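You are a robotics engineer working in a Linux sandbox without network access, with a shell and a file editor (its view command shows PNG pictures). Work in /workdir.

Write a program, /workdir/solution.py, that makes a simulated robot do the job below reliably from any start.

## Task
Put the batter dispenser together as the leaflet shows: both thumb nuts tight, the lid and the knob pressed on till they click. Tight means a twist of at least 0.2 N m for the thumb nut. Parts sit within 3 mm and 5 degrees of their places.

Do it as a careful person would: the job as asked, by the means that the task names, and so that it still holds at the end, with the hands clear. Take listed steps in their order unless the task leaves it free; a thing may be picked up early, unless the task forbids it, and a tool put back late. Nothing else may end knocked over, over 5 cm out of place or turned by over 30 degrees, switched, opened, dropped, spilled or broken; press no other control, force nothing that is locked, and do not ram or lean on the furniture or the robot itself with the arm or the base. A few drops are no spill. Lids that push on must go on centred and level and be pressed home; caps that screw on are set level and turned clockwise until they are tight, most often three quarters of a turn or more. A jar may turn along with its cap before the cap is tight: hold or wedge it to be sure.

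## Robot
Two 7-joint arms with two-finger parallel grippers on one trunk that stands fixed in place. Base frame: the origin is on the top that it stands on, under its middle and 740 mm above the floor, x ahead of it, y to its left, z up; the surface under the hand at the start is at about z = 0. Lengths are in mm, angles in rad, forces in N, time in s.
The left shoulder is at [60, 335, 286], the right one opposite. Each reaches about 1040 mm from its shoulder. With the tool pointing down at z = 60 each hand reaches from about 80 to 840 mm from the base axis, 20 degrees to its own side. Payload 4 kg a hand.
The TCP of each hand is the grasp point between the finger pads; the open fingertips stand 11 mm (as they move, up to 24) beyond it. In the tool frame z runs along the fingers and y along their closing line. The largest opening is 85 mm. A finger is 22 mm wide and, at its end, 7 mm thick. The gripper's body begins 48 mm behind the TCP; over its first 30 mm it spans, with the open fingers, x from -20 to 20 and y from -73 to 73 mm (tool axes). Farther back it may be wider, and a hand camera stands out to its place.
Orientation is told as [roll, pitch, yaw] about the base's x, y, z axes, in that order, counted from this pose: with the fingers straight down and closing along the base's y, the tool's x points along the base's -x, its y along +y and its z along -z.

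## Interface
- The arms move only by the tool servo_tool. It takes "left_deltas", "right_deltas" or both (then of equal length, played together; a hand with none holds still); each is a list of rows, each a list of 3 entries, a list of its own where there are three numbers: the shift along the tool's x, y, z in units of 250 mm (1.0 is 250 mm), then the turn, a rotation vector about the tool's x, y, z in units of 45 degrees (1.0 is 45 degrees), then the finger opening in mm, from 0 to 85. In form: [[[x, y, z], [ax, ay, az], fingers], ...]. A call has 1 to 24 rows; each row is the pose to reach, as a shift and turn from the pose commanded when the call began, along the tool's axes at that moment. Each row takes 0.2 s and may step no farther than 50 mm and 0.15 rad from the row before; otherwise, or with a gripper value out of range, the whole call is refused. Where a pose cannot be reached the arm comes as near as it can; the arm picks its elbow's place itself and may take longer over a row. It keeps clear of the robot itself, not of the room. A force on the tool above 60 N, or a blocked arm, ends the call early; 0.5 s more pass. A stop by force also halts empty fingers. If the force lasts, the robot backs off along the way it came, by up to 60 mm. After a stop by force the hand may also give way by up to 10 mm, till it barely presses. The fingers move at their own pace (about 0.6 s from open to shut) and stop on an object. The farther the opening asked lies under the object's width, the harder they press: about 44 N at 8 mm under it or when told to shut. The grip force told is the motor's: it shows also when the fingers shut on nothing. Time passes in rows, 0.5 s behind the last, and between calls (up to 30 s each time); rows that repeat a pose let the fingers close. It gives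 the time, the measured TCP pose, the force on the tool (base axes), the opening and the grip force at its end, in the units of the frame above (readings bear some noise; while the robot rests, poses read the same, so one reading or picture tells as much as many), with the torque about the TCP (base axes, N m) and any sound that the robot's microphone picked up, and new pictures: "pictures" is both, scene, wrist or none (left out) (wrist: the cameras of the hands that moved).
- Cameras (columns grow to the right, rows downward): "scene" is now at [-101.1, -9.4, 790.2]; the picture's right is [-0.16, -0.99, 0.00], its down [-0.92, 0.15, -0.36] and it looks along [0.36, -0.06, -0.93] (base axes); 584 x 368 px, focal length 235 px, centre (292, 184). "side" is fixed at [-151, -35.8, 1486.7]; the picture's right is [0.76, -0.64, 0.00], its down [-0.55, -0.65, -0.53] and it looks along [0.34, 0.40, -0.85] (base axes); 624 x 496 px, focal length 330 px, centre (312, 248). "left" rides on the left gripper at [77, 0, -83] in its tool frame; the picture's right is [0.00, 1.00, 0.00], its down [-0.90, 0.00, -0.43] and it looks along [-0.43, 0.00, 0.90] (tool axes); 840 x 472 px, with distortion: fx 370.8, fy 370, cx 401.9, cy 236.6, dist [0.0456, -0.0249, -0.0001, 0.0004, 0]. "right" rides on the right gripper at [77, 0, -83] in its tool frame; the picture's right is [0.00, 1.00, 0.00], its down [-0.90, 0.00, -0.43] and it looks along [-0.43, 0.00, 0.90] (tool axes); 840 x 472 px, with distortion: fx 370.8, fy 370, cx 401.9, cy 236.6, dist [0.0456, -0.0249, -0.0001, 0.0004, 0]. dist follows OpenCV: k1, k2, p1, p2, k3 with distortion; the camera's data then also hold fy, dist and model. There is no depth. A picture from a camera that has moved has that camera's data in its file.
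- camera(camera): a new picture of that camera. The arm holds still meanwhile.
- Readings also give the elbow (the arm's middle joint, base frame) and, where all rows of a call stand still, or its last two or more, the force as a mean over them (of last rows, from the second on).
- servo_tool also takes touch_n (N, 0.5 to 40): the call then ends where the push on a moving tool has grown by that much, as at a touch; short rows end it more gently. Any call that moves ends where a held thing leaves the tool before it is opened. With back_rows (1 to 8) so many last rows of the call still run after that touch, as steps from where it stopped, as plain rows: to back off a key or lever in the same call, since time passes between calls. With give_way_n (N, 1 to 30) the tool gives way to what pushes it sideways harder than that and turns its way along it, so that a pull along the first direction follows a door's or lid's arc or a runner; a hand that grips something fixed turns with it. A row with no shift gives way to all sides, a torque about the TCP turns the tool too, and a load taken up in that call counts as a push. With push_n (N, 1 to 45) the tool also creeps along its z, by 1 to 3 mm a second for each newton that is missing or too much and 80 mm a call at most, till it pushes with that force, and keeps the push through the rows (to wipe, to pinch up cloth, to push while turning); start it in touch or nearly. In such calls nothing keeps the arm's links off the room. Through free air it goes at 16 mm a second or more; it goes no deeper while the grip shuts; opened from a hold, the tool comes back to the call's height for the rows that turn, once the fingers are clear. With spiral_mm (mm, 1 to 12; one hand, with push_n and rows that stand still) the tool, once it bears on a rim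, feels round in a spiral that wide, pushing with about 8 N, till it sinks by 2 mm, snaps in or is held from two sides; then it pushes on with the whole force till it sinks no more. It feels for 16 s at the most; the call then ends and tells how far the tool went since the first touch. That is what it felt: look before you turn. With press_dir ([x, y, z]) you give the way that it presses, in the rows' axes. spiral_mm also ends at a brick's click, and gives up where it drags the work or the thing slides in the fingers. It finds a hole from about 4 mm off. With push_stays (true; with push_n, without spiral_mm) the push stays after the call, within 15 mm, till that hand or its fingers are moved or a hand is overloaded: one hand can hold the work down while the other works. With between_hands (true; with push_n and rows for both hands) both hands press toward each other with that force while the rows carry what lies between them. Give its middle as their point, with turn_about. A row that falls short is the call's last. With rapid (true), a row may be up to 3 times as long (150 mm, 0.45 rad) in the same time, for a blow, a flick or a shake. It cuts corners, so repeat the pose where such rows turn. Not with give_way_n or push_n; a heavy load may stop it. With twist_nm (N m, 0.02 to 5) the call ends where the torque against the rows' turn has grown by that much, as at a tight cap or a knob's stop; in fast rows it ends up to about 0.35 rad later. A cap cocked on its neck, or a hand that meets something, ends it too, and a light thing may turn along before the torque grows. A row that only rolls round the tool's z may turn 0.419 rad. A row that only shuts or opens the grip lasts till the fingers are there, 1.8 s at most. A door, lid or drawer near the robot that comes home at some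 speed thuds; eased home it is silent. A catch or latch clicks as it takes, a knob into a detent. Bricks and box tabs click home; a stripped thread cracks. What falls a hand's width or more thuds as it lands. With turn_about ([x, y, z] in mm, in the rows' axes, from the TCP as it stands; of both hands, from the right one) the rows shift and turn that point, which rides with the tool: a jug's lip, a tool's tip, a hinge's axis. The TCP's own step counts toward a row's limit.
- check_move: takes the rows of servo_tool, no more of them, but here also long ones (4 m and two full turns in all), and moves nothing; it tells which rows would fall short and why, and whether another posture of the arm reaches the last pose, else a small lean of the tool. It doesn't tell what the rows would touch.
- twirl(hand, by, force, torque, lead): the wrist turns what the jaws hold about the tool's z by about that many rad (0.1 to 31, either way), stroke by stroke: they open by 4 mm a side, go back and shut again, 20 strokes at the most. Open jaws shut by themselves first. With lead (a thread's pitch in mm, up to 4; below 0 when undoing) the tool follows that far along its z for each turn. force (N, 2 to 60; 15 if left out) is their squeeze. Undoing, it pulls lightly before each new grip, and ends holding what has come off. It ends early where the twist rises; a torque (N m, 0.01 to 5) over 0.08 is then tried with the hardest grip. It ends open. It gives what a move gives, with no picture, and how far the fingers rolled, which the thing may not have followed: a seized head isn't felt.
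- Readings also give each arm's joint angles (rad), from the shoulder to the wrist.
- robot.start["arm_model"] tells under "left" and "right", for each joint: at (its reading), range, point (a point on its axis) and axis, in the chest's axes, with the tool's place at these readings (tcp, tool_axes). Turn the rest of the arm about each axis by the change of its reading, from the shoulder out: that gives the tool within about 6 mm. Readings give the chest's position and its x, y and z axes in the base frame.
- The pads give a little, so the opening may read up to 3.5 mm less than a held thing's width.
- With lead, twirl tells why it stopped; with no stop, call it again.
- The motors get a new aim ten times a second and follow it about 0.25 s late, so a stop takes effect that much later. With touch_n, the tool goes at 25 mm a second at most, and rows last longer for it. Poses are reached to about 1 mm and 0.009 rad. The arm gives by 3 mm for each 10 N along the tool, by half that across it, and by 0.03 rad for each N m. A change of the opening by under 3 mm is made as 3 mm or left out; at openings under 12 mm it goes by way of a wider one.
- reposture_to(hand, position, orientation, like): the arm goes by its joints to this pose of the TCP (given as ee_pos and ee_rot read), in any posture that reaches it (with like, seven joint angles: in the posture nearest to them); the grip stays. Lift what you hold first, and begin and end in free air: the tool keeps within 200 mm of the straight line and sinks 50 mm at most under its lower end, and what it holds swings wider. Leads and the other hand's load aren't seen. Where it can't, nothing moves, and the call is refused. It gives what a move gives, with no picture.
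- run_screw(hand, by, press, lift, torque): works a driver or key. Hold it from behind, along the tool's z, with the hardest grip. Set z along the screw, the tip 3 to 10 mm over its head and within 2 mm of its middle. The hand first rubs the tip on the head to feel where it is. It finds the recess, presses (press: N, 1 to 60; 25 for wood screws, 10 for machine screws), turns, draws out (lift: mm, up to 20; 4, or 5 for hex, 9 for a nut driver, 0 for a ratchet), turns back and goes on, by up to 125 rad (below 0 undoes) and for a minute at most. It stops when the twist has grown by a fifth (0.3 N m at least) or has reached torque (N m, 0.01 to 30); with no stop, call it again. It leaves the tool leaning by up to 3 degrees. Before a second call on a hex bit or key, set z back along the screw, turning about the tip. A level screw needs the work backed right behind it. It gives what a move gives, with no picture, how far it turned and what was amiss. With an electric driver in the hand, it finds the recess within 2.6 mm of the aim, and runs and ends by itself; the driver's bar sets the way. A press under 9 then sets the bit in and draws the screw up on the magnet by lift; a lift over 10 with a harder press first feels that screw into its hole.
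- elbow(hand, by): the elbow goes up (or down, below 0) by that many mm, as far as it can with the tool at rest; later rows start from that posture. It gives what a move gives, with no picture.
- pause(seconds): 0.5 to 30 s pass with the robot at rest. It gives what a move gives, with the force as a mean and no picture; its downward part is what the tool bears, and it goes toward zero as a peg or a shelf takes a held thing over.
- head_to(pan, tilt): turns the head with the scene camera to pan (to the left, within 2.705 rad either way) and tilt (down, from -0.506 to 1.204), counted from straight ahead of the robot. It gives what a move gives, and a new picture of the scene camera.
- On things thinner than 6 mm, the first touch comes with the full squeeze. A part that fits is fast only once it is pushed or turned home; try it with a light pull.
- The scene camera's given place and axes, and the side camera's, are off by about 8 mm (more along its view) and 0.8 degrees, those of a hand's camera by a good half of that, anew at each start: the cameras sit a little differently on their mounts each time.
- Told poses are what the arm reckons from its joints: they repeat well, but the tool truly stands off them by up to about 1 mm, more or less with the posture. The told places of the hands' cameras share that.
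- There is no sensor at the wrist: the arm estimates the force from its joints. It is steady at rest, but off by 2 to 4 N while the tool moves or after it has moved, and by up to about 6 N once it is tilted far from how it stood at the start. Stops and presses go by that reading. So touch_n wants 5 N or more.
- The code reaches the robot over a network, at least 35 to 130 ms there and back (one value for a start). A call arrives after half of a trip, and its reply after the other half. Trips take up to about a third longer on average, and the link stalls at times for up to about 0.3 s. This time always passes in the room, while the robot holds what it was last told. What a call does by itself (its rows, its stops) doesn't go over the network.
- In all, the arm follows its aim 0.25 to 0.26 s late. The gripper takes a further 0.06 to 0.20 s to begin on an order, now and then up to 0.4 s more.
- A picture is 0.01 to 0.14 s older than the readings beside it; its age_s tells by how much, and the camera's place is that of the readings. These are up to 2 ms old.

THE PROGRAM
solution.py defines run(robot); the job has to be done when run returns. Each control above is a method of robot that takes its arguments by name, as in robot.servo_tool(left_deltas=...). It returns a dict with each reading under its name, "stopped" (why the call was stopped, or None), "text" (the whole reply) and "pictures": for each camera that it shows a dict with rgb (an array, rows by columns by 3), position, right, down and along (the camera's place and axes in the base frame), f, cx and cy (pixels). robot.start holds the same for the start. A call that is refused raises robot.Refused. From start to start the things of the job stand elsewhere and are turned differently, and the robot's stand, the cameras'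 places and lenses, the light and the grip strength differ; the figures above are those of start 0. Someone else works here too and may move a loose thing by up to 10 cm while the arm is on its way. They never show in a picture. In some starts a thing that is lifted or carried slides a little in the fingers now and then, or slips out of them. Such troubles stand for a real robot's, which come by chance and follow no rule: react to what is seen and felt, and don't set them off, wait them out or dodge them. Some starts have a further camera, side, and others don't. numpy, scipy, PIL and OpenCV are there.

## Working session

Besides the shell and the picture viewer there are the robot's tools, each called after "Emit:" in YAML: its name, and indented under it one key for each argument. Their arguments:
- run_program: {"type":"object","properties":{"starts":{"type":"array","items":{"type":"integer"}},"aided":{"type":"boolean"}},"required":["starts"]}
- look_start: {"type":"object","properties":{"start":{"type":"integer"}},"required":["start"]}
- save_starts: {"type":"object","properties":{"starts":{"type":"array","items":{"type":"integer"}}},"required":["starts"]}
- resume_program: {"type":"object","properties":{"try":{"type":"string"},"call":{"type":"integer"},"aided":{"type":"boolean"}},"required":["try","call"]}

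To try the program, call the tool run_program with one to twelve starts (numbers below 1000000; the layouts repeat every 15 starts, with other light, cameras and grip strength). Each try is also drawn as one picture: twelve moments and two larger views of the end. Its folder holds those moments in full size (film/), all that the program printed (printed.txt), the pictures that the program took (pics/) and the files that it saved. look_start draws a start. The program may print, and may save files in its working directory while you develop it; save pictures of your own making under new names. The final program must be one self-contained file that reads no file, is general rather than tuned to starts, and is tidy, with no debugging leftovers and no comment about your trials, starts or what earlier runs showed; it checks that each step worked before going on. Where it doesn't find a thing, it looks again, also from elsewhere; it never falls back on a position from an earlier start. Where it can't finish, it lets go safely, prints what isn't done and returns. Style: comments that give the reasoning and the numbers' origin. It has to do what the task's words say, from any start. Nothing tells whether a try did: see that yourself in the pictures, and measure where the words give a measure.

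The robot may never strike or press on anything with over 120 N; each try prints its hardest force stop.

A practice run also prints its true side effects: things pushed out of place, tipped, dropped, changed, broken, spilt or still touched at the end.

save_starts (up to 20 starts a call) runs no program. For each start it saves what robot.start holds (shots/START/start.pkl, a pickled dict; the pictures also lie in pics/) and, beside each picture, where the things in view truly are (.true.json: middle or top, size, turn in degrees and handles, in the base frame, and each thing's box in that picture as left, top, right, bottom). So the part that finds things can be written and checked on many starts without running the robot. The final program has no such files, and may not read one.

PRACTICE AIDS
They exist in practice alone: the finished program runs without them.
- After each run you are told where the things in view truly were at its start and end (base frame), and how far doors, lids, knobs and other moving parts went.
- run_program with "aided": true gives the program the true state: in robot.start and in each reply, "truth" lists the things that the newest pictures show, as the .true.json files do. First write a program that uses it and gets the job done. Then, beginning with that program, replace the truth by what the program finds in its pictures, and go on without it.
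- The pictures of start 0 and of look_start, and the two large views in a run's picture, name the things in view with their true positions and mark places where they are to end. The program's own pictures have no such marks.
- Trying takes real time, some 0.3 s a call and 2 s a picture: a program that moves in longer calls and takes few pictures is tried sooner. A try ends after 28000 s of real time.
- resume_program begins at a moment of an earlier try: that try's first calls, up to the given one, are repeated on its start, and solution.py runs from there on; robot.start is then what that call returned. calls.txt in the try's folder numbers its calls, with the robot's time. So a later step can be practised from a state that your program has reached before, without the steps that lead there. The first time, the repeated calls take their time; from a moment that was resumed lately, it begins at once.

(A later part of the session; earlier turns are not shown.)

```bash
cd /workdir; cat src/40_find.py src/45_plan.py
```

```text
# ---------------------------------------------------------------- finding things on the table

COLOURS = {
    "stand": "grey", "tray": "black", "grid": "white", "bridge": "grey", "nut": "black",
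    "nozzle": "teal", "ring": "red", "hopper": "grey", "strainer": "white", "rod": "grey",
    "spring": "grey", "lid": "teal", "knob": "black", "block": "wood", "leaflet": "grey"}
SURE = 0.42  # true fits find a support of 0.5 to 0.9, false ones mostly far less
OBLONG = ("stand", "tray", "grid", "bridge", "block", "rest", "leaflet")


def is_round(name, pose):
    """Whether turning the thing about the vertical leaves it looking the same."""
    return name not in OBLONG and abs(pose.R[2, 2]) > 0.98


def rests_of(name):
    """The ways in which the part can lie on a level top: on any side of its outline, seen
    along x, over which its middle of mass stands. Flat parts are taken to stay upright."""
    if name not in ("nut", "nozzle", "hopper", "rod", "spring", "knob"):
        return [Pose()]
    shape, rests = SHAPES[name], []
    mass = shape.skin(3).mean(0)[1:]
    outline = cv2.convexHull(shape.corners[:, 1:].astype(np.float32))[:, 0].astype(float)
    for start, end in zip(outline, np.roll(outline, -1, 0)):
        length, way = np.linalg.norm(end - start), unit(end - start)
        if way[1] > -0.01 and length > 6 and -3 < (mass - start) @ way < length + 3:
            pose = Pose(R=turn((-heading(way), 0, 0)))
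            rests.append(pose.raised(-pose.outer(shape.corners)[:, 2].min()))
    # The spring's two ends are alike.
    return sorted(rests, key=lambda rest: rest.tilt)[:2 if name == "spring" else None]


def disc(centre, radius):
    """A round area, as a polygon."""
    return centre[:2] + circle_samples(radius, 0, radius / 3)[:, :2]


def inside(area, points):
    """How far each point lies inside the polygon."""
    outline = area.astype(np.float32)
    return np.array([cv2.pointPolygonTest(outline, (float(p[0]), float(p[1])), True)
                     for p in points])


class Chart:
    """A grid of square cells over an area, onto which pictures are thrown."""

    def __init__(self, area, border, cell):
        self.corner, self.cell = area.min(0) - border, cell
        self.size = tuple(((area.max(0) + border - self.corner) / cell).astype(int).tolist())

    def mask(self, area):
        outline = ((area - self.corner) / self.cell).astype(np.int32)
        return cv2.fillConvexPoly(np.zeros(self.size[::-1], np.float32), outline, 1)

    def colour(self, views, masks, colour, height):
        """The colour at this height, as the mean of the views that show each cell."""
        total, count = np.zeros((2, *self.size[::-1]), np.float32)
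        for view, mask in zip(views, masks):
            camera = view.camera
            plane = np.c_[(self.cell, 0, 0), (0, self.cell, 0),
                          np.r_[self.corner, height] - camera.p]
            seen, value = (cv2.warpPerspective(image, view.lens @ camera.R.T @ plane, self.size,
                                               flags=cv2.INTER_LINEAR | cv2.WARP_INVERSE_MAP)
                           for image in (mask, view.layers[colour]))
            total, count = total + seen * value, count + seen
        return total / np.maximum(count, 0.5)


def table_outline(view):
    """The table top as a polygon: the rectangle round the large patches of its colour."""
    chart = Chart(disc(np.array([300.0, 0]), 1100), 0, 10)
    top = (chart.colour([view], [view.unhidden], "table", 0) > 0.5).astype(np.uint8)
    _, labels, stats, _ = cv2.connectedComponentsWithStats(cv2.erode(top, None))
    sizes = stats[1:, cv2.CC_STAT_AREA]
    if not len(sizes):
        raise Trouble("the table isn't in view")
    cells = np.argwhere(np.isin(labels, 1 + np.flatnonzero(sizes > 0.05 * sizes.max())))
    return chart.corner + chart.cell * cv2.boxPoints(cv2.minAreaRect(cells[:, ::-1].astype(np.int32)))


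def open_ground(view, table, things):
    """The mask of what the view shows of the table, apart from the things already known."""
    # The outline may fall short by 30 mm; the picture itself tells where the table ends.
    mask, wider = np.ones_like(view.unhidden), table + 60 * unit(table - table.mean(0))
    view.blank(mask, np.vstack([np.c_[wider, np.full(len(wider), z)] for z in (0, 30)]))
    mask = view.unhidden * (1 - mask)
    top = cv2.erode((view.layers["table"] * mask > 0.5).astype(np.uint8), None, iterations=2)
    if top.any():
        mask *= cv2.fillConvexPoly(np.zeros_like(mask), cv2.convexHull(cv2.findNonZero(top)), 1)
    for thing in things:
        view.blank_shape(mask, thing.shape, thing.pose)
    return cv2.erode(mask, None, iterations=2)


def candidates(thing, rest, views, masks, area, count):
    """Where in area the thing, lying as rest says, best covers its own colour.

    Each comes with its merit: the colour's mean inside the outline less that just outside.
    """
    name, shape = thing.name, thing.shape
    chart = Chart(area, shape.radius, max(2.0, shape.radius / 30))
    # From above, the outline is that of the widest section.
    rest = rest.shifted(-rest.outer(shape.middle) * (1, 1, 0))
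    corners = rest.outer(shape.corners)
    wide = np.hypot(*corners[:, :2].T)
    colour = chart.colour(views, masks, COLOURS[name], corners[wide > 0.97 * wide.max(), 2].max())
    half = int(wide.max() / chart.cell) + 7
    yaws = [0.0] if is_round(name, rest) else np.linspace(0, np.pi, 30, endpoint=False)
    merits = []
    for yaw in yaws:
        body = np.zeros((2 * half + 1,) * 2, np.float32)
        for solid in shape.solids:
            outline = (at(yaw=yaw) * rest * solid.place).outer(solid.corners())[:, :2]
            outline = np.rint(outline / chart.cell + half).astype(np.int32)
            cv2.fillConvexPoly(body, cv2.convexHull(outline), 1)
        halo = cv2.dilate(body, None, iterations=5) - cv2.dilate(body, None)
        merits.append(cv2.filter2D(colour, -1, body / body.sum() - halo / halo.sum()))
    best, found = np.max(merits, 0) * chart.mask(area), []
    while len(found) < count and best.max() > 0.1:
        row, column = np.unravel_index(best.argmax(), best.shape)
        yaw = yaws[np.argmax([merit[row, column] for merit in merits])]
        x, y = chart.corner + chart.cell * np.array([column, row])
        # An outline doesn't tell a thing's two ends apart, unless they are alike.
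        ends = (0, np.pi) if name in ("block", "leaflet") or rest.tilt > 0.2 else (0,)
        found += [(float(best.max()), at(x, y, 0, yaw + end) * rest) for end in ends]
        cv2.circle(best, (int(column), int(row)), int(max(15, wide.max() / 2) / chart.cell), 0, -1)
    return found


def judge(thing, views, others, reach):
    """Fit the thing in the views that show it best, each by itself; return the mean support,
    or less if no second view bears it out."""
    sightings = sorted(((Edges(view, thing, others), view) for view in views),
                       key=lambda pair: -pair[0].share ** 2 / pair[0].pixel)
    spin = 0 if is_round(thing.name, thing.pose) else 0.1
    twins, supports = [], []
    for edges, view in sightings[:3]:
        if edges.share > 0.3:
            twins.append(copy(thing))
            supports.append(fit(twins[-1], [view], others, (reach, reach, 0, 0, 0, spin)))
    if not twins:
        return 0.0
    spin = np.mean([rotvec_of(twin.pose.R @ thing.pose.R.T) for twin in twins], 0)
    thing.nudge(np.r_[np.mean([twin.middle for twin in twins], 0) - thing.middle, spin])
    return float(np.mean(supports)) * (1 if len(twins) > 1 else 0.8)


def clearance(thing, others):
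    """How far the thing stands off the others, up to 10 mm; below zero if it would stand in one."""
    points = thing.pose.outer(thing.shape.skin(6))
    return min([10.0] + [other.distance(points).min() for other in others
                         if np.linalg.norm(other.middle - thing.middle)
                         < other.shape.radius + thing.shape.radius + 10])


def find(sought, rests, views, table, area, others, floor=None):
    """Where in area the sought thing may lie, as (how sure from 0 to 1, thing), the surest first.

    floor is the one of the others on which it is looked for, if not on the table.
    """
    beside = [thing for thing in others if thing is not floor]
    masks, found = [open_ground(view, table, beside) for view in views], []
    for rest in rests:
        for merit, pose in candidates(sought, rest, views, masks, area, 8):
            thing = sought.placed(pose)
            support = judge(thing, views, others, max(8, thing.shape.radius / 9))
            # Right beside another thing, that one's edges and shadow lend false support.
            alone = np.interp(clearance(thing, beside), (-6, -2, 8), (0, 0.8, 1))
            found.append((support * ramp(merit, 0, 0.3) * alone, thing))
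    return surest_first(found)


def surest_first(found):
    return sorted(found, key=lambda entry: -entry[0])


def if_sure(found):
    """The surest of the finds, if it is sure enough."""
    return next((thing for sure, thing in surest_first(found) if sure >= SURE), None)


# ---------------------------------------------------------------- planning

LEANS = (0.0, 0.09, 0.2, 0.35, 0.55, 0.8, 1.03, 1.3, 1.57, 1.85, 2.1, 2.35, 2.6)
LYING = 0.5  # rad: a part that is tilted farther counts as fallen over


class Grip(NamedTuple):
    """How a part is taken. The fingers close along the y axis of one of the places."""
    tips: float  # height of the fingertips over the part's bottom
    width: float  # between the pads
    opening: float  # on the way in
    ask: float = 0.0  # opening asked for to hold it; only soft parts get less than a full squeeze
    places: tuple = (Pose(),)
    leans: tuple = LEANS  # rad between the tool and the place's z axis


GRIPS = {
    "tray": Grip(6, 57, 72, places=(Pose(), at(-25), at(25))),
    "grid": Grip(15.5, 18.8, 33, places=(at(43), at(-43))),
    "bridge": Grip(-4, 54, 70, places=(Pose(), at(z=5))),
    "nut": Grip(5, 25.5, 40),
    "nozzle": Grip(41, 28, 44),
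    # The ring is taken by its wall, so that it stays round, and with just a corner of the
    # finger, 4.5 mm deep: the rubber would cling to the finger's whole width.
    "ring": Grip(0, 6.6, 20, leans=(0.0,),
                 places=tuple(Pose((-7.9 * side, y, 9.3), about_y(0.55 * side))
                              for side in (1, -1) for y in (17.5, -17.5))),
    "hopper": Grip(80, 5.3, 24, places=(at(y=41.6), at(y=-41.6))),
    "strainer": Grip(13, 18.7, 34),
    "rod": Grip(112, 7.3, 28, places=(Pose(), at(z=-70), at(z=-100))),
    "spring": Grip(14, 14.7, 30, ask=11),
    "lid": Grip(14, 29.7, 46),
    "knob": Grip(12, 27.3, 42),
}
RELEASE = 9.0  # mm by which the fingers open to let go
FAR = 40.0  # clearances beyond this are all alike
TABLE = Thing("table", Pose(), Shape(Box(3000, 3000, -50, 0)))


class Plan(NamedTuple):
    """Who takes a part and how: the tool's pose in the part's frame, once that frame is turned
    about its own axis by spin, and the opening on the way in."""
    arm: Arm
    hold: Pose
    spin: float
    opening: float
    sweep: float  # rad by which the joints turn in all between taking and putting


@lru_cache(maxsize=None)
def holds_on(name, lean, *tilts):
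    """The tool's poses on a part at this lean to either side, each with what speaks against it.

    tilts are those of the part where it is taken and put. If it is upright in both places, the
    fingertips reach 8 mm past its axis and down to the grip's height.
    """
    grip, holds = GRIPS[name], []
    for rank, place in enumerate(grip.places):
        for sign in (1, -1) if lean else (1,):
            # With the hand leaning over its camera, that sees less of what lies below.
            axes, cost = tool_axes(0, sign * lean), 0.5 * rank + 4 * lean * (sign < 0)
            if max(tilts) > LYING:
                holds += [(hold, cost + 8 * ramp(cover, 16, 5))
                          for cover, hold in wary_holds(name, place, axes, tilts)]
            elif lean < 1.1:
                contact = UP * (grip.tips + 11 * np.sin(lean) + 8 * np.cos(lean))
                back = finger_reach(grip.width) - 8
                holds.append((place * Pose(contact - back * axes[:, 2], axes), cost))
    return holds


def wary_holds(name, place, axes, tilts):
    """Holds for a fallen part, each with the length (mm) over which the pads bear on it.

    The fingers keep off its wider sections and, at each of the tilts, off the ground. One hold
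    bears most, and a second one does so while it keeps over the grip's height.
    """
    grip, shape = GRIPS[name], SHAPES[name]
    reach, fingers = finger_reach(grip.width), finger_shape(round(grip.width + 3)).skin(4)
    line = place.outer(grid_of([0.0], [grip.width / 2 - 0.8], np.arange(150.0)))
    line = line[shape.distance(line) < 0.7]
    ups = [np.array([-np.sign(axes[0, 2]) * np.sin(tilt), 0, np.cos(tilt)]) for tilt in tilts]
    options, holds = [], []
    for tip in grid_of(np.arange(-14.0, 15, 1.5), [0], grip.tips + np.arange(-14, 30)):
        hold = place * Pose(tip - reach * axes[:, 2], axes)
        corners = hold.outer([(-11, 0, reach), (11, 0, reach)])
        across, _, along = hold.inner(line).T
        # The outer 3 mm of a pad count only in part.
        cover = ramp(np.minimum(11 - np.abs(across), 15 - np.abs(along - reach + 15)), 0, 3).sum()
        if cover > 5 and all((corners @ up).min() > (shape.corners @ up).min() + 1.5 for up in ups):
            options.append((cover, hold, corners[:, 2].min() - grip.tips))
    options.sort(key=lambda option: 0.1 * abs(option[2]) - option[0])
    for cover, hold, over in options:
        if (over >= 0 or not holds) and shape.distance(hold.outer(fingers)).min() > -0.5:
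            holds.append((cover, hold))
            if over >= 0:
                break
    return holds


def way_off(pose, tool):
    """How the hand gets off a part, per mm of height: straight up, or along the fingers if the
    part has fallen over."""
    return tool.R[:, 2] / tool.R[2, 2] if pose.tilt > LYING else UP


def limb(start, end, radius):
    return Round(radius, -radius, np.linalg.norm(end - start) + radius, place=toward(start, end))


def room(arm, joints, things, gap=None):
    """The clearance (mm) at these joint angles: as the hand is, or empty and open by gap."""
    if joints is None:
        return -np.inf
    elbow, wrist, tool = arm.links(joints)
    # Points with the berth that each needs: the hand's body is known less well than the fingers,
    # and the arm's links are 50 mm thick.
    groups = [(tool.outer(finger_shape(round(gap or arm.gap)).skin(7)), 0),
              (tool.outer(HAND_BODY.skin(16)), 8),
              (np.linspace(elbow, wrist, 10), 60),
              (np.linspace(elbow, (elbow + arm.shoulder) / 2, 6), 60)]
    if arm.load and not gap:
        groups.append(((tool * arm.carry).outer(arm.load.shape.skin(8)), 0))
    points = np.vstack([group for group, _ in groups])
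    berth = np.concatenate([np.full(len(group), extra) for group, extra in groups])
    if (points[:, 2] - berth).min() < -1:
        return -np.inf
    least = FAR
    for thing in things:
        near = np.linalg.norm(points - thing.middle, axis=1) < thing.shape.radius + berth + least
        if near.any():
            # The robot's own parts are only roughly measured, so room to them counts half.
            weight = 0.5 if thing.name == "robot" else 1.0
            least = min(least, weight * (thing.distance(points[near]) - berth[near]).min())
    return least


def best_turn(arm, name, pose, hold, gap, things, lift, least=1.0):
    """The turn of the part's frame that leaves the hand most room to come down on it by lift.

    Returns a score, which is below zero if no turn leaves the least room (mm), and the turn.
    """
    best = (-1.0, 0.0)
    for spin in np.arange(0, 2 * np.pi, np.pi if name in OBLONG else np.pi / 12):
        tool = pose * at(yaw=spin) * hold
        joints = arm.posture(tool)
        if joints is None or tool.R[2, 2] > -0.2:
            continue
        # A wrist in mid range and a bent elbow leave freedom for looking and correcting, and
        # fingers that close along the ground don't press the part into it.
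        ease = (3 - 0.5 * abs(joints[6]) - 3 * ramp(joints[3], 0.7, 0.3)
                - 20 * abs(tool.R[2, 1]) * (pose.tilt > LYING))
        clear = 20.0
        shifts = [np.linspace(0, lift * way, 5) for way in (UP, way_off(pose, tool))]
        for shift in np.unique(np.vstack(shifts), axis=0):
            clear = min(clear, room(arm, arm.posture(tool.shifted(shift)), things, gap))
            if clear < least or clear - least + ease < best[0]:
                break
        else:
            best = (clear - least + ease, spin)
    return best


def way_is_clear(arm, start, end, things, margin):
    """Whether the arm keeps this margin while its joints go evenly from start to end."""
    steps = np.linspace(start, end, int(np.abs(end - start).max() / 0.07) + 3)[1:]
    # Every fourth step first, as that finds most obstacles sooner.
    steps = np.vstack([steps[first::4] for first in (2, 0, 1, 3)])
    return all(room(arm, joints, things) >= margin for joints in steps)


def lifted(arm, tool, height, draw):
    """The tool brought up to this height, and drawn toward a spot well ahead of the shoulder:
    by the share draw, or as far as it takes to be in reach."""
    tool = tool.raised(max(0, height - tool.p[2]))
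    ahead = arm.station(-0.3, 420, tool.p[2])
    for share in np.linspace(draw, 1, 16):
        pose = tool.shifted(share * (ahead.p - tool.p))
        if arm.posture(pose) is not None:
            return pose
    return ahead


def route(arm, goal, things, lowest):
    """Joint angles that lead to the goal: up, across by the lowest clear way, and down."""
    ends = ((arm.tool, arm.joints), (goal, arm.posture(goal)))
    rooms = [room(arm, joints, things) for _, joints in ends]

    @lru_cache(maxsize=None)
    def stop_over(end, draw, height, margin):
        """The joint angles of a stop over that end; None unless it is reached with room."""
        tool, joints = ends[end]
        top = arm.posture(lifted(arm, tool, height, draw))
        if (room(arm, top, things + [TABLE]) >= margin
                and way_is_clear(arm, joints, top, things, min(margin, rooms[end]) - 3)):
            return top

    def cost(way):
        # A load may slide down by 15 mm, so twice that margin is worth a higher way.
        margin, (draw_up, up), (draw_over, over) = way
        return {30: 0, 15: 200, 5: 900}[margin] + 1.1 * up + over + 250 * (draw_up + draw_over)

    stops = [list(product((0, 0.3, 1), np.arange(max(lowest, z), max(520, z + 1), 25)))
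             for z in (arm.tool.p[2], goal.p[2])]
    ways = product((30, 15, 5), *stops) if ends[1][1] is not None else ()
    for margin, first, last in sorted(ways, key=cost):
        up = stop_over(0, *first, margin)
        over = None if up is None else stop_over(1, *last, margin)
        if over is not None and way_is_clear(arm, up, over, things + [TABLE], margin):
            return [up, over, ends[1][1]]
    raise Trouble(f"no clear way for the {arm.side} arm")
```

```bash
cd /workdir; cat src/50_bench.py src/55_hands.py
```

```text
# ---------------------------------------------------------------- the robot at its table

# Till the things on the table are known, all the room up to the leaflet's height is taken.
UNKNOWN = Thing("unknown", Pose(), Shape(Box(3000, 3000, 0, 290)))
BODY = Thing("robot", Pose(), TRUNK)
SURVEY_HEIGHT = 370.0
NEAR = 220.0  # moves shorter than this stay within what the hand camera has just shown
ROD_X = 45.0  # where the rod stands along its block
# Things whose edges are crisp and whose heights are sure, to measure the cameras by.
LANDMARKS = ("stand", "block", "hopper", "lid", "bridge", "strainer", "tray", "grid", "ring")


class Bench:
    """Both arms, what is known to stand on the table, and the ways of getting about and looking."""

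    def __init__(self, robot):
        self.robot = robot
        self.arms = [Arm(robot, "left"), Arm(robot, "right")]
        self.things = [UNKNOWN]
        self.table = None
        self.busy = None  # the arm that is out of its parking place
        self.tuned = []  # the arms whose cameras have been measured closely

    def others(self, *skipped):
        """All things but these and what is being carried."""
        skipped += tuple(arm.load for arm in self.arms)
        return [thing for thing in self.things if thing not in skipped]

    def own_parts(self, arm):
        """The robot's parts that the arm has to keep off, given that the other arm is parked."""
        other = self.arms[1 - self.arms.index(arm)]
        elbow, wrist, tool = other.links(other.posture(self.parking(other)))
        limbs = Shape(limb(other.shoulder, elbow, 55), limb(elbow, wrist, 55),
                      limb(wrist, tool.p, 80))
        return [BODY, Thing("robot", Pose(), limbs)]

    def obstacles(self, arm, *skipped):
        return self.others(*skipped) + self.own_parts(arm)

    @staticmethod
    def parking(arm):
        return arm.station(1.3, 390, 380)

    def use(self, arm):
        """Only one arm is over the table at a time."""
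        if self.busy not in (None, arm):
            self.travel(self.busy, self.parking(self.busy))
        self.busy = arm

    def travel(self, arm, goal):
        """Cross the table. A load is carried low, so that it can't fall far; an empty hand keeps
        over all loose things, since someone may have moved them."""
        lowest = 0.0
        if not arm.load and apart(arm.tool, goal) > NEAR:
            lowest = max([0] + [thing.top for thing in self.others() if thing.loose]) + 50
        arm.follow(route(arm, goal, self.obstacles(arm), lowest))

    def approach(self, arm, goal):
        """Get to where a short straight move to the goal is free."""
        start, end, things = arm.joints, arm.posture(goal), self.obstacles(arm)
        if end is None:
            raise Trouble(f"the {arm.side} arm can't reach")
        margin = min(22 if arm.load else 12, room(arm, start, things), room(arm, end, things)) - 2
        if not (apart(arm.tool, goal) < NEAR and np.abs(end - start).max() < 0.8
                and way_is_clear(arm, start, end, things, margin)):
            self.travel(arm, goal)

    def look(self, arm, tool):
        self.approach(arm, tool)
        return arm.view_from(tool)

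    def outlook(self, arm, tool, thing):
        """The share of the thing's edges that the hand camera would have from this pose."""
        camera = tool * CAMERA
        points, _ = thing.shape.edges(thing.pose.inner(camera.p), thing.shape.radius / 3)
        points = thing.pose.outer(points)
        x, y, z = camera.inner(points).T
        shown = (np.abs(x) < z) & (np.abs(y) < 0.57 * z)
        blinds = self.others() + [Thing("fingers", tool, finger_shape(round(arm.gap)))]
        blinds += [arm.load.placed(tool * arm.carry)] if arm.load else []
        return in_sight(camera.p, points[shown], blinds).sum() / len(points)

    def open_up(self):
        """Lift both hands over the leaflet's height and park them, which clears the head's view."""
        for arm in self.arms:
            arm.line_to(arm.tool.raised(max(0, SURVEY_HEIGHT - arm.tool.p[2])))
        for arm in sorted(self.arms, key=lambda arm: -arm.tool.p[1] * arm.mirror):
            self.travel(arm, self.parking(arm))
        self.table = table_outline(View(self.robot.head_to(pan=0.0, tilt=1.2)["pictures"]["scene"]))

    def survey(self, area, twist=0.0):
        """Hand-camera views from above that show each spot of the area at least twice.

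        twist (rad) turns all the stations, so that a second survey looks from elsewhere.
        """
        cells = grid_of(*[np.arange(low, high, 30.0)
                          for low, high in zip(area.min(0), area.max(0))], [0.0])
        cells = cells[(inside(area, cells) > 0) & (inside(self.table, cells) > 0)]
        options = []
        for arm in self.arms:
            obstacles = self.obstacles(arm)
            for swing in np.arange(-1.9, 1.4, 0.3) + twist:
                for radius, lean in ((300, 0.3), (450, 0), (540, 0.3), (700, 0.7)):
                    tool = arm.station(swing, radius, SURVEY_HEIGHT + 30 * lean, lean)
                    if room(arm, arm.posture(tool), obstacles) > 25:
                        options.append((arm, swing, tool, self.coverage(tool, cells)))
        wanted, chosen = np.full(len(cells), 2), []
        while options:
            gains = [wanted[covered].sum() for *_, covered in options]
            if max(gains) < min(20, len(cells) / 4):
                break
            chosen.append(options.pop(np.argmax(gains)))
            wanted = np.maximum(wanted - chosen[-1][3], 0)
        views = []
        for arm, _, tool, _ in sorted(chosen, key=lambda c: (c[0] is not self.busy, c[0].side, -c[1])):
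            self.use(arm)
            views.append(self.look(arm, tool))
        return views

    def coverage(self, tool, cells):
        """Which cells the hand camera has from this pose: near, and above the fingers' image."""
        camera = tool * CAMERA
        x, y, z = camera.inner(cells).T
        covered = ((np.abs(x) < 0.9 * z) & (y > -0.52 * z) & (y < 0.15 * z)
                   & (np.linalg.norm(cells - camera.p, axis=1) < 620))
        blinds = [thing for thing in self.things if thing.name == "leaflet"]
        covered[covered] = in_sight(camera.p, cells[covered], blinds + [BODY])
        return covered

    def named(self, name):
        return [thing for thing in self.things if thing.name == name]

    def discover(self, name, views, area):
        """Add the named thing, as the views show it in area, to the known ones."""
        others = self.others(UNKNOWN)
        if name == "rod":
            # It is too thin to show from above, but stands in the block, at one end or the other.
            rods = [Thing(name, block.pose * at(x)) for block in self.named("block")
                    for x in (ROD_X, -ROD_X)]
            thing = if_sure([(judge(rod, views, others, 8), rod) for rod in rods])
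        else:
            rest = at(z=14 if name == "bridge" else 0)
            thing = if_sure(find(Thing(name), [rest], views, self.table, area, others))
        if not thing:
            return None
        self.things.append(thing)
        if name == "bridge":
            self.things.insert(0, Thing("rest", thing.pose.raised(-14)))
        for block in self.named("block") if name == "rod" else ():
            if block.pose.inner(thing.pose.p)[0] < 0:
                block.pose = block.pose * at(yaw=np.pi)
        return thing

    def take_stock(self):
        """Find everything. Large things come first: what they cover is left out for the rest."""
        missing = ["stand", "leaflet", "block", "hopper", "lid", "bridge", "strainer", "tray",
                   "grid", "nozzle", "ring", "knob", "nut", "nut", "rod", "spring"]
        views = []
        for twist in (0.0, 0.15, 0.07):
            views += self.survey(self.table, twist)
            missing = [name for name in missing if not self.discover(name, views, self.table)]
            known = [thing for thing in self.things if thing is not UNKNOWN]
            calibrate(self.arms, [thing for thing in known if thing.name in LANDMARKS], views,
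                      known, (8, 8, 6, 6, 4, 4, 3, 2, 2))
            for thing in known:
                if thing.name not in LANDMARKS + ("rest",):
                    judge(thing, views, self.others(thing, UNKNOWN), 6)
            if not missing:
                break
        if "leaflet" in missing or "stand" in missing:
            raise Trouble(f"not found: {', '.join(missing)}")
        self.things.remove(UNKNOWN)

    def tune_camera(self, arm):
        """Find the camera's mount closely, from pictures of the stand with the hand rolled round.

        The arm's own errors hardly change over such small moves, so all disagreement is the mount's.
        """
        stand, views = self.named("stand")[0], []
        obstacles = self.obstacles(arm)
        way = heading(stand.pose.p - arm.shoulder) + np.pi
        top = max(thing.top for thing in self.things if apart(thing.pose, stand.pose) < 100)
        self.use(arm)
        for roll, across, rise in ((-2.3, 0, 0), (-0.8, 70, 0), (-0.8, -70, 100),
                                   (0.8, 70, 100), (0.8, -70, 0), (2.3, 0, 0)):
            middle = stand.pose.p + about_z(way + roll) @ (0, across, top + 70 + rise)
            tools = [Pose(middle + UP * extra, tool_axes(way + roll)) for extra in (0, 50, 100)]
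            tools = [tool for tool in tools if room(arm, arm.posture(tool), obstacles) > 20]
            views += [self.look(arm, tool) for tool in tools[:1]]
        calibrate([arm], [thing for thing in self.things if thing.name in LANDMARKS], views,
                  self.things, (6, 6, 4, 4, 3, 3, 2, 2, 2))
        self.tuned.append(arm)


# ---------------------------------------------------------------- handling loose parts

TOUCH = 7.0  # N: safely above the 4 N by which the force reading errs in motion
GUARD = 12.0  # N: ends a move on which nothing should be met
# Level tops on which a dropped part can come to lie: their length, width and height.
FLOORS = {"stand": (208, 128, 15.7), "grid": (100, 48, 14), "bridge": (200, 54, 8),
          "block": (140, 60, 30), "lid": (90, 90, 11), "leaflet": (420, 193, 3)}


class Handler(Bench):
    """Picks parts up, puts them down and finds them again."""

    def __init__(self, robot):
        super().__init__(robot)
        self.lost = {}  # where each part that went missing was last known

    @lru_cache(maxsize=1000)
    def turn_to_take(self, arm, part, pose, hold, opening):
        return best_turn(arm, part.name, pose, hold, opening, self.obstacles(arm, part), 70)

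    def plan(self, part, goal, rise, most_lean=np.pi):
        """The best way to carry the part to goal, coming down on that by rise; None if none."""
        grip, best = GRIPS[part.name], (-np.inf, None)
        # What counts against a lean is how far it takes the tool from the vertical at both ends.
        # Fingers that pass the part by only 4 mm a side are for tight spots.
        tilts = np.round([part.pose.tilt, goal.tilt], 2)
        ways = [(7 * np.abs(lean - tilts).sum() + 12 * (opening < grip.opening), lean, opening)
                for lean, opening in product(grip.leans, (grip.opening, grip.width + 8))
                if lean <= most_lean and np.abs(lean - tilts).max() < 1.35]
        for price, lean, opening in sorted(ways):
            if best[0] > 25 - price:
                break
            for (hold, cost), arm in product(holds_on(part.name, lean, *tilts), self.arms):
                take, spin = self.turn_to_take(arm, part, part.pose, hold, opening)
                if take < 0:
                    continue
                put, facing = best_turn(arm, part.name, goal, hold, grip.width + RELEASE,
                                        self.obstacles(arm, part), rise)
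                # Room at the part counts most, as the neighbours' places are less sure.
                score = min(take, 12) + 0.3 * (take + put) - price - cost + 2 * (arm is self.busy)
                if put >= 0 and score > best[0]:
                    sweep = np.abs(arm.posture(part.pose * at(yaw=spin) * hold)
                                   - arm.posture(goal * at(yaw=facing) * hold)).sum()
                    best = (score, Plan(arm, hold, spin, opening, sweep))
        return best[1]

    def facing(self, arm, goal, rise, least):
        """The turn about its own axis with which the load is best set down at goal; None if
        none leaves the hand the least room."""
        gap = GRIPS[arm.load.name].width + RELEASE
        score, spin = best_turn(arm, arm.load.name, goal, arm.carry.inverse(), gap,
                                self.obstacles(arm), rise, least)
        return at(yaw=spin) if score >= 0 else None

    def free_spots(self, part, rest=Pose()):
        """Bare spots on the table where the part might rest, the nearest first."""
        spots = grid_of(*[np.arange(low, high, 25.0)
                          for low, high in zip(self.table.min(0), self.table.max(0))], [5.0])
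        berth = np.hypot(*rest.outer(part.shape.corners)[:, :2].T).max() + 30
        free = inside(self.table, spots) > berth + 20
        for thing in self.others(part) + [BODY]:
            free &= thing.distance(spots) > berth
        spots = [at(x, y, 0, part.pose.yaw) * rest for x, y, _ in spots[free]]
        return sorted(spots, key=lambda spot: apart(spot, part.pose))

    def forget(self, thing):
        self.lost[thing.name] = thing.middle
        self.things.remove(thing)

    def confirm(self, part, views, reach):
        """Fit a part that is taken to lie within reach (mm) of its known pose."""
        twin, spin = copy(part), 0 if is_round(part.name, part.pose) else reach / 100
        if fit_either(twin, views, self.others(part), (reach, reach, 0.7, 0, 0, spin),
                      np.array([1, 1, 1, 0.03, 0.03, 0.02]) * max(reach, 6)) < SURE:
            self.forget(part)
            raise Trouble(f"the {part.name} isn't where it was")
        part.pose = twin.pose.raised(max(0, -twin.bottom))

    def check_load(self, arm, view):
        """Measure how the part sits in the fingers. One that slides sinks and swivels on the pads."""
        pads = Pose(arm.tool.outer((0, 0, finger_reach(arm.gap) - 8)), about_z(arm.tool.yaw))
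        twin = copy(arm.load)
        if fit_either(twin, [view], [], (0.3, 0.2, 1, 0.003, 0.005, 0.004),
                      (1.5, 0.6, 22, 0.015, 0.22, 0.01), pads) < 0.3:
            raise Trouble(f"the {twin.name} doesn't sit in the fingers as it should")
        arm.load.pose = twin.pose
        arm.hold(arm.load)

    def look_round(self, arm, tool, thing):
        """Views of the thing from either side of the pose, past the fingers and their load.
        Two sides also tell the height of what they show."""
        obstacles, views = self.obstacles(arm), []
        nearer = 1 if tool.inner(arm.tool.p)[1] > 0 else -1
        for side in (nearer, -nearer):
            best = (0.0, tool)
            for back, across, rise in grid_of((-20, 15, 50), (45, 75, 105), (0, 35, 70)):
                pose = tool.shifted(about_z(tool.yaw) @ (back, side * across, rise))
                # Near views measure best.
                worth = self.outlook(arm, pose, thing) * (1 - (rise + across) / 350)
                if worth > best[0] and room(arm, arm.posture(pose), obstacles) > (22 if arm.load else 10):
                    best = (worth, pose)
            views.append(self.look(arm, best[1]))
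            if arm.load:
                self.check_load(arm, views[-1])
        return views

    def take(self, part, plan):
        """Close the fingers on the part, after a last look that it is still there."""
        arm, grip = plan.arm, GRIPS[part.name]
        part.pose = part.pose * at(yaw=plan.spin)

        def tool_at(height):
            tool = part.pose * plan.hold
            return tool.shifted(height * way_off(part.pose, tool))

        # From this height over its grip the fingers pass over the part.
        hover = max(part.top + 15 - tool_at(0).outer((0, 0, 24))[2], 35)
        self.use(arm)
        arm.jaws(round(plan.opening))
        before, views = part.pose, self.look_round(arm, tool_at(hover + 30), part)
        self.confirm(part, views, 8)
        if np.linalg.norm(part.pose.p - before.p) > 10 or abs(part.pose.tilt - before.tilt) > 0.1:
            raise Trouble(f"the {part.name} lies otherwise than planned for")
        views.append(self.look(arm, tool_at(hover)))
        if fit(copy(part), views[-1:], self.others(part), (1, 1, 1, 0, 0, 0)) < 0.3:
            raise Trouble(f"the {part.name} has just been moved")
        self.confirm(part, views, 1.5)
        arm.settle_at(tool_at(hover), within=1.0)
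        arm.settle_at(tool_at(0), step=5, touch_n=GUARD)
        arm.jaws(grip.ask)
        if not (grip.ask or grip.width) - 3 < arm.gap < grip.width + 3 or arm.squeeze < 1:
            raise Trouble(f"the fingers missed the {part.name}")
        # The fingers have drawn the part into their middle and squared it up.
        part.pose = arm.tool * plan.hold.inverse()
        arm.hold(part)

    def rise_clear(self, arm):
        """Go straight up till the fingers and their load are over whatever stands round them."""
        low = min([arm.tool.outer((0, 0, 24))[2] - 8] + ([arm.load.bottom] if arm.load else []))
        column = np.linspace(arm.tool.p * (1, 1, 0), arm.tool.p, 30)
        top = max([0] + [thing.top for thing in self.others()
                         if thing.name != "leaflet" and thing.distance(column).min() < 45])
        arm.line_to(arm.tool.raised(max(top + 15 - low, 32 - low, 10)), step=8)

    def low_way(self, arm):
        """Stops that take the load close over the table to a spot nearer the stand; None if none."""
        part, stand = arm.load, self.named("stand")[0].pose
        things, own = self.others() + [TABLE], self.own_parts(arm)
        # Parts may lie so near the robot's own columns that the hand starts with little room.
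        tight = min(15, room(arm, arm.joints, own) - 2)
        spots = sorted(self.free_spots(part),
                       key=lambda spot: 2 * apart(spot, stand) + apart(spot, part.pose))
        spots = [spot.p for spot in spots[::3] if apart(spot, stand) < apart(part.pose, stand) - 50]
        for rise, spot in product((0, 30, 60), spots):
            start = arm.tool.raised(rise)
            swing = heading(spot - arm.shoulder) - heading(part.pose.p - arm.shoulder)
            end = start.turned(UP * swing, part.pose.p).shifted((spot - part.pose.p) * (1, 1, 0))
            stops = [arm.posture(start), arm.posture(end)]
            if (min(room(arm, joints, things) for joints in stops) > 18
                    and way_is_clear(arm, *stops, things, 18) and way_is_clear(arm, *stops, own, tight)):
                return stops

    def carry_over(self, arm):
        """Bring the load beside the stand while it is still low, so that it can't fall far."""
        while stops := self.low_way(arm):
            arm.follow(stops)

    def let_go(self, arm):
        part, arm.load = arm.load, None
        arm.jaws(round(GRIPS[part.name].width + RELEASE))
        self.rise_clear(arm)

    def put_down(self, arm, spot=None):
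        """Set the load down on the spot, or on any free one that leaves the hand room."""
        part = arm.load
        anywhere = (spot for rest in rests_of(part.name) for spot in self.free_spots(part, rest))
        for place in [spot] if spot else anywhere:
            facing = self.facing(arm, place, 60, 0 if spot else 8)
            if facing:
                place = place * facing
                self.travel(arm, arm.tool_for(place.raised(60)))
                with suppress(Trouble):  # it has to go down even if it can't be measured
                    self.check_load(arm, arm.view_from(arm.tool))
                arm.settle_at(arm.tool_for(place.raised(30)), within=1.0)
                arm.line_to(arm.tool_for(place.raised(-1)), step=3, touch_n=TOUCH)
                self.let_go(arm)
                part.pose = place
                return
        raise Trouble(f"no room to put the {part.name} down")

    def guesses(self, name, views, area):
        """Where in area the part may lie, any way up, on the table or on something flat."""
        others = self.others()
        found = find(Thing(name), rests_of(name), views, self.table, area, others)
        for floor in others:
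            if floor.name in FLOORS:
                length, width, height = FLOORS[floor.name]
                top = floor.pose.outer(Box(length, width, 0, height).corners()[:4])
                size, common = cv2.intersectConvexConvex(np.float32(top[:, :2]), np.float32(area))
                if size > 100:
                    rests = [rest.raised(top[0, 2]) for rest in rests_of(name)]
                    found += find(Thing(name), rests, views, self.table, common[:, 0], others, floor)
        return surest_first(found)

    def close_views(self, thing):
        """Views of the thing from close by, by the arm and from the side that can best get there."""
        options = []
        for arm in self.arms:
            obstacles, way = self.obstacles(arm), heading(thing.middle - arm.shoulder) + np.pi
            for roll, rise, lean in grid_of((0, -1.5, 1.5), (70, 140, 210, 280), (0, 0.5)):
                tool = Pose((*thing.middle[:2], thing.top), tool_axes(way + roll, lean))
                tool = Pose(tool.outer((0, 0, -rise)), tool.R)
                if room(arm, arm.posture(tool), obstacles) > 15:
                    worth = self.outlook(arm, tool, thing) * (1 - rise / 400 - lean / 4)
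                    options.append((worth + 0.1 * (arm is self.busy), arm, tool))
        if not options:
            return []
        _, arm, tool = max(options, key=lambda option: option[0])
        self.use(arm)
        return self.look_round(arm, tool, thing)

    def hunt(self, name):
        """Find a part that has been dropped or moved: near its last place, then anywhere.

        What the views from above suggest is believed only after a close look.
        """
        near, views, tried = self.lost.get(name, self.named("stand")[0].middle), [], []
        for twist, area in ((0.0, disc(near, 150)), (0.15, disc(near, 300)), (0.07, self.table),
                            (0.22, disc(near, 200))):
            views += self.survey(area, twist)
            if name in ("rod", "bridge") and self.find_with_holder(name, views, area):
                return
            looks = 3
            for sure, guess in self.guesses(name, views, area):
                if looks and sure > 0.15 and all(np.linalg.norm(guess.middle - spot) > 20 for spot in tried):
                    looks -= 1
                    tried.append(guess.middle)
                    part = if_sure(self.guesses(name, self.close_views(guess), disc(guess.middle, 25)))
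                    if part:
                        return self.things.append(part)
        raise Stuck(f"the {name} isn't to be found")

    def find_with_holder(self, name, views, area):
        """Look for the rod in its block or the bridge on its rest, which may have been moved too."""
        holders = self.named("block" if name == "rod" else "rest")
        self.things = [thing for thing in self.things if thing not in holders]
        if name == "rod" and not self.discover("block", views, area):
            self.things += holders
        found = self.discover(name, views, area)
        if name == "bridge" and not found:
            self.things += holders
        return found
```

```bash
cd /workdir; cat src/60_job.py src/70_run.py
```

```text
# ---------------------------------------------------------------- the job

class Step(NamedTuple):
    """One picture of the leaflet. Heights are of the part's bottom over the base's bottom."""
    part: str
    base: str  # the thing by which the part is lined up
    seat: float  # where it comes to rest
    entry: float  # where it can first touch what is built
    slack: float = 2.0  # how far over its seat it may stand when merely set in
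    x: float = 0.0
    drop: float = 0.0  # how far over its seat it is let go
    lean: float = 0.6  # the most that the tool may lean (rad)


STEPS = (
    Step("tray", "stand", 15.7, 18.5),
    Step("grid", "tray", 4, 18),
    Step("bridge", "stand", 78, 94.6),
    # A nut stands on the first turn of its thread, 7.5 mm over the bridge.
    *[Step("nut", "bridge", 8, 16.6, slack=9, x=x, lean=0.0) for x in (-STUD_X, STUD_X)],
    Step("nozzle", "bridge", -18, 8, lean=1.3),
    # The finger inside the ring has to stop short of the spigot's tip.
    Step("ring", "nozzle", 36, 60, drop=21.5),
    Step("hopper", "nozzle", 44, 60),
    Step("strainer", "hopper", 50, 100),
    Step("rod", "hopper", 2, 78, lean=1.3),
    Step("spring", "rod", 81.3, 144, lean=1.3),
    # The lid and the knob stand on their catches. The lid meets the rod before the hopper.
    Step("lid", "hopper", 93, 146, slack=5),
    Step("knob", "lid", 41, 53, slack=5),
)
NUT_TWIST = 0.3  # N m: half as much again as the 0.2 that counts as tight
THREAD_PITCH = 1.25  # mm: a nut sinks 7.5 mm in six turns
# Where else to try when a part stands on the rim of its seat, in mm along the hand's x and y.
# The closest fits leave 0.5 mm of play, and the pictures tell x less well than y.
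FEELERS = ((0, 0), (0.7, 0), (-0.7, 0), (0.35, 0.6), (-0.35, -0.6), (-0.35, 0.6), (0.35, -0.6),
           (1.4, 0), (-1.4, 0), (0, 1.3), (0, -1.3), (2.2, 0), (-2.2, 0))


class Shifted(Trouble):
    """What is built doesn't stand where it did."""


class Job(Handler):
    """Builds the dispenser, one step of the leaflet after the other."""

    def __init__(self, robot):
        super().__init__(robot)
        self.built = []

    def seat_of(self, step, height=None):
        base = self.named(step.base)[0]
        return base.pose * at(step.x, 0, step.seat if height is None else height)

    def goal_of(self, step):
        """Where the hand has to bring the part."""
        return self.seat_of(step).raised(step.drop)

    def clear_height(self, step):
        """The height, counted as in the step, at which a part passes over all that is built."""
        top = max(thing.top for thing in self.built + self.named("stand"))
        return top + 25 - self.named(step.base)[0].pose.p[2]

    def in_seat(self, step, part, slack):
        """Whether the part is within the job's 3 mm and 5 degrees of its seat, or slack over it."""
        off = self.seat_of(step).inverse() * part.pose
        askew = max(off.tilt, abs(wrap(off.yaw, np.pi)) if part.name in OBLONG else 0)
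        return np.hypot(*off.p[:2]) < 3 and -3 < off.p[2] < slack and askew < np.radians(5)

    # -------- fetching

    def plan_to_seat(self, part, step):
        return self.plan(part, self.goal_of(step), self.clear_height(step) - step.seat, step.lean)

    def plan_halfway(self, part, step, rests, count):
        """A plan and a spot, out of so many, to set the part down so that the next grip takes it
        to its seat, or, if it is laid on its side, at least stands it up. None if there is none."""
        start = part.pose
        # Near the table the hand can swing through no more than a right angle. Squat parts may
        # be let go 0.25 rad short of their rest, which is well inside their tipping angle.
        for rest, cant in product(rests, (0, 0.25) if part.name in ("nut", "knob") else (0,)):
            ways = []
            for index, spot in enumerate(self.free_spots(part, rest)[:3 * count:3]):
                spot = spot.turned(UP * 2.4 * index)  # the golden angle spreads the headings
                release = spot.turned(-cant * spot.R[:, 0])
                release = release.raised(-part.placed(release).bottom)
                if plan := self.plan(part, release, 60):
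                    ways.append((plan, release, spot))
            for plan, release, spot in sorted(ways, key=lambda way: way[0].sweep):
                part.pose = spot
                onward = (self.plan_to_seat(part, step) or rest.tilt > LYING > rests[0].tilt
                          and self.plan_halfway(part, step, rests[:1], 3))
                part.pose = start
                if onward:
                    return plan, release

    def bring_nearer(self, part, step):
        """Move a part that no grip takes straight to its seat."""
        rests = [rest for rest in rests_of(part.name) if rest.tilt < min(part.pose.tilt + 0.1, 2.2)]
        if part.name == "rod" or part.name == "nozzle" and part.pose.tilt > LYING:
            rests = rests[1:]  # their feet are too narrow to stand them up
        way = self.plan_halfway(part, step, rests, 12)
        if not way:
            self.forget(part)
            raise Trouble(f"no grip reaches the {part.name}")
        plan, spot = way
        self.take(part, plan)
        self.rise_clear(plan.arm)
        self.put_down(plan.arm, spot)
        if spot.tilt > 0.1:
            self.forget(part)  # it may settle or roll

    def fetch(self, step):
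        """Get the step's part into a hand that can set it in."""
        for _ in range(6):
            if not any(thing.loose for thing in self.named(step.part)):
                self.hunt(step.part)
            part = min((thing for thing in self.named(step.part) if thing.loose),
                       key=lambda thing: np.linalg.norm(thing.pose.p - self.seat_of(step).p))
            plan = self.plan_to_seat(part, step)
            if plan:
                if plan.arm not in self.tuned:
                    self.tune_camera(plan.arm)
                return self.take(part, plan)
            self.bring_nearer(part, step)
        raise Trouble(f"no grip takes the {step.part} to its seat")

    # -------- setting in

    def sight_base(self, step, views):
        """The base's pose as these views show it. Its level place is kept for later steps."""
        base = self.named(step.base)[0]
        twin = copy(base)
        spin, tilt = 0.03 * (base.name in OBLONG), 0.02 * (base.name == "rod")
        if fit(twin, views, self.others(base), (4, 4, 0.5, tilt, tilt, spin)) < SURE:
            raise Shifted(f"the {base.name} isn't where it was")
        base.pose = Pose((*twin.pose.p[:2], base.pose.p[2]), twin.pose.R)
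        return twin.pose

    def set_in(self, step, arm):
        """Lower the held part into its seat, lined up by the pictures and checked by the depth."""
        part, clear = arm.load, self.clear_height(step)
        base = self.named(step.base)[0].pose
        # The grip was planned with room to spare, and the fingers are drawn on the thick side.
        facing = self.facing(arm, self.goal_of(step), clear - step.seat, -2)
        if not facing:
            raise Trouble(f"the hand has no room to set the {part.name} in")

        def tool_at(height, feeler=(0, 0)):
            pose = base * at(step.x, 0, height) * facing
            return arm.tool_for(pose.shifted(about_z(arm.tool.yaw) @ (*feeler, 0)))

        def has_room():
            joints = arm.posture(tool_at(step.seat + step.drop))
            return room(arm, joints, self.obstacles(arm), GRIPS[part.name].width + RELEASE) > -3

        def height():
            return base.inner(part.pose.p)[2]

        views = self.look_round(arm, tool_at(clear), self.named(step.base)[0])
        base = self.sight_base(step, views)
        if np.pi - tool_at(clear).tilt > step.lean + 0.05 or not has_room():
            raise Trouble(f"the {part.name} has swivelled in the fingers")
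        self.approach(arm, tool_at(clear))
        arm.settle_at(tool_at(clear), within=1.5)
        arm.settle_at(tool_at(step.entry + 5), within=1.5, step=5, touch_n=GUARD)
        view = arm.view_from(arm.tool)
        self.check_load(arm, view)
        base = self.sight_base(step, views + [view])
        rim, feeler, untried = step.entry, FEELERS[0], list(FEELERS[1:])
        if step.drop:
            arm.settle_at(tool_at(rim + 3))
            return arm.settle_at(tool_at(step.seat + step.drop), within=0.4)
        while True:
            arm.settle_at(tool_at(rim + 3, feeler))
            if not arm.line_to(tool_at(rim - 4, feeler), step=1.5, touch_n=TOUCH)["stopped"]:
                arm.line_to(tool_at(step.seat - 3, feeler), step=3, touch_n=TOUCH)
            if height() < step.seat + step.slack:
                return
            if height() < rim - 5:  # past one rim and on the next
                untried = [offset for offset in FEELERS if offset != feeler]
            if not untried:
                raise Trouble(f"the {part.name} doesn't go in")
            rim = height()
            arm.line_to(arm.tool.raised(3))
            self.check_load(arm, arm.view_from(arm.tool))
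            feeler = untried.pop(0)

    def tighten(self, step, arm):
        """Run the nut down its stud till the twist tells that it is tight."""
        nut, start, arm.load = arm.load, arm.tool, None
        # A call makes 2.6 turns, and six bring the nut home.
        for _ in range(4):
            arm.read(self.robot.twirl(hand=arm.side, by=31.0, force=15, torque=NUT_TWIST,
                                      lead=THREAD_PITCH))
            if arm.stopped:
                break
        tight, arm.asked = "torque asked" in (arm.stopped or ""), arm.gap
        nut.pose = self.seat_of(step, step.seat if tight else step.seat + 4)
        self.rise_clear(arm)
        arm.line_to(Pose(arm.tool.p, start.R))
        if not tight:
            raise Trouble("the nut didn't come tight")

    def press(self, arm):
        """Push the held part down, harder each time, till it clicks; catches take at 13 to 18 N."""
        for force in (20, 28, 36):
            arm.line_to(arm.tool.raised(-14), step=1.5, touch_n=force)
            if arm.clicked:
                return
        raise Trouble(f"the {arm.load.name} didn't click")

    def push_ring_home(self, step, arm):
        """Push down the ring, which tends to wedge askew, with fingers that just pass the spigot."""
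        gap = 30
        arm.jaws(gap)

        def tool_at(height, yaw):
            return Pose(self.seat_of(step, height + 8 + finger_reach(gap)).p, tool_axes(yaw))

        yaw = arm.tool.yaw
        self.approach(arm, tool_at(step.entry + 20, yaw))
        arm.line_to(tool_at(step.entry + 20, yaw))
        for _ in range(3):
            arm.settle_at(tool_at(step.entry + 4, yaw), within=0.5)
            arm.line_to(tool_at(step.seat - 2, yaw), step=2, touch_n=GUARD)
            if arm.tool.p[2] < tool_at(step.seat + 2, yaw).p[2]:
                break
            # Push on its other two sides, turning the wrist toward its mid range.
            arm.line_to(tool_at(step.entry + 4, yaw), step=8)
            yaw += np.pi / 2 * np.sign(arm.joints[6] * arm.mirror)
        arm.jaws(48)
        self.rise_clear(arm)

    def check_seated(self, step, part, arm):
        """See that the part stands in its seat, and count it as built if so."""
        seat = self.seat_of(step)
        part.pose = at(*seat.p, part.pose.yaw)
        views = self.look_round(arm, Pose(arm.tool.p + UP * 10, tool_axes(arm.tool.yaw)), part)
        self.confirm(part, views, 3)
        if not self.in_seat(step, part, 3):
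            raise Trouble(f"the {part.name} isn't seated")
        part.pose = at(*part.pose.p[:2], seat.p[2], part.pose.yaw)
        part.loose = False
        self.built.append(part)

    def do(self, step):
        if not self.busy.load:
            self.fetch(step)
        arm, part = self.busy, self.busy.load
        arm.clicked = False
        if not self.in_seat(step, part, step.slack):
            self.rise_clear(arm)
            self.carry_over(arm)
            self.set_in(step, arm)
        if part.name == "nut":
            self.tighten(step, arm)
        else:
            if part.name in ("lid", "knob"):
                self.press(arm)
            self.let_go(arm)
        if part.name == "ring":
            self.push_ring_home(step, arm)
        self.check_seated(step, part, arm)

    # -------- trouble

    def find_stand_again(self):
        """Look for the stand with all that is built on it, and see that the last part still sits."""
        members = self.named("stand") + self.built
        old, area = members[0].pose, disc(members[0].pose.p, 130)
        whole = if_sure(find(Thing("stand", shape=joined(members)), [Pose()], self.survey(area),
                             self.table, area, self.others(*members)))
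        if not whole:
            raise Trouble("the stand isn't to be found")
        # Its two ends are alike, so it is taken to have turned the least.
        motion = at(*whole.pose.p, old.yaw + wrap(whole.pose.yaw - old.yaw, np.pi)) * old.inverse()
        for thing in members:
            thing.pose = motion * thing.pose

    def recover(self, step, trouble):
        """After trouble, get the hand empty and clear, so that the step can begin anew."""
        arm, part = self.busy, self.busy.load
        if isinstance(trouble, Slipped):
            arm.load = None
            if apart(part.pose, self.seat_of(step)) < 4:
                part.pose = at(*self.seat_of(step).p, part.pose.yaw)
            else:
                self.forget(part)
        if not arm.load:
            arm.jaws(min(max(round(arm.gap + RELEASE), 30), 85))
        self.rise_clear(arm)
        if arm.load:
            self.put_down(arm)
        if isinstance(trouble, Shifted):
            self.find_stand_again()

    def persevere(self, step):
        """Do the step, beginning anew after each trouble."""
        trouble = None
        for _ in range(8):
            try:
                if trouble:
                    print(f"{step.part}: {trouble}; trying again")
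                    self.recover(step, trouble)
                return self.do(step)
            except Trouble as error:
                trouble = error
        raise trouble

    def withdraw(self):
        """Leave the work with empty hands. Where no way is found, the hand stays where it is."""
        with suppress(Trouble, self.robot.Refused):
            if self.busy and self.busy.load:
                self.recover(None, None)
        with suppress(Trouble, self.robot.Refused):
            if self.busy:
                self.travel(self.busy, self.parking(self.busy))


def run(robot):
    job = Job(robot)
    try:
        job.open_up()
        job.take_stock()
        for step in STEPS:
            job.persevere(step)
        print("The dispenser is put together.")
    except (Trouble, Stuck, robot.Refused) as reason:
        left = ", ".join(step.part for step in STEPS[len(job.built):])
        print(f"Stopped, because {reason}. Not built in: {left}.")
    job.withdraw()
```

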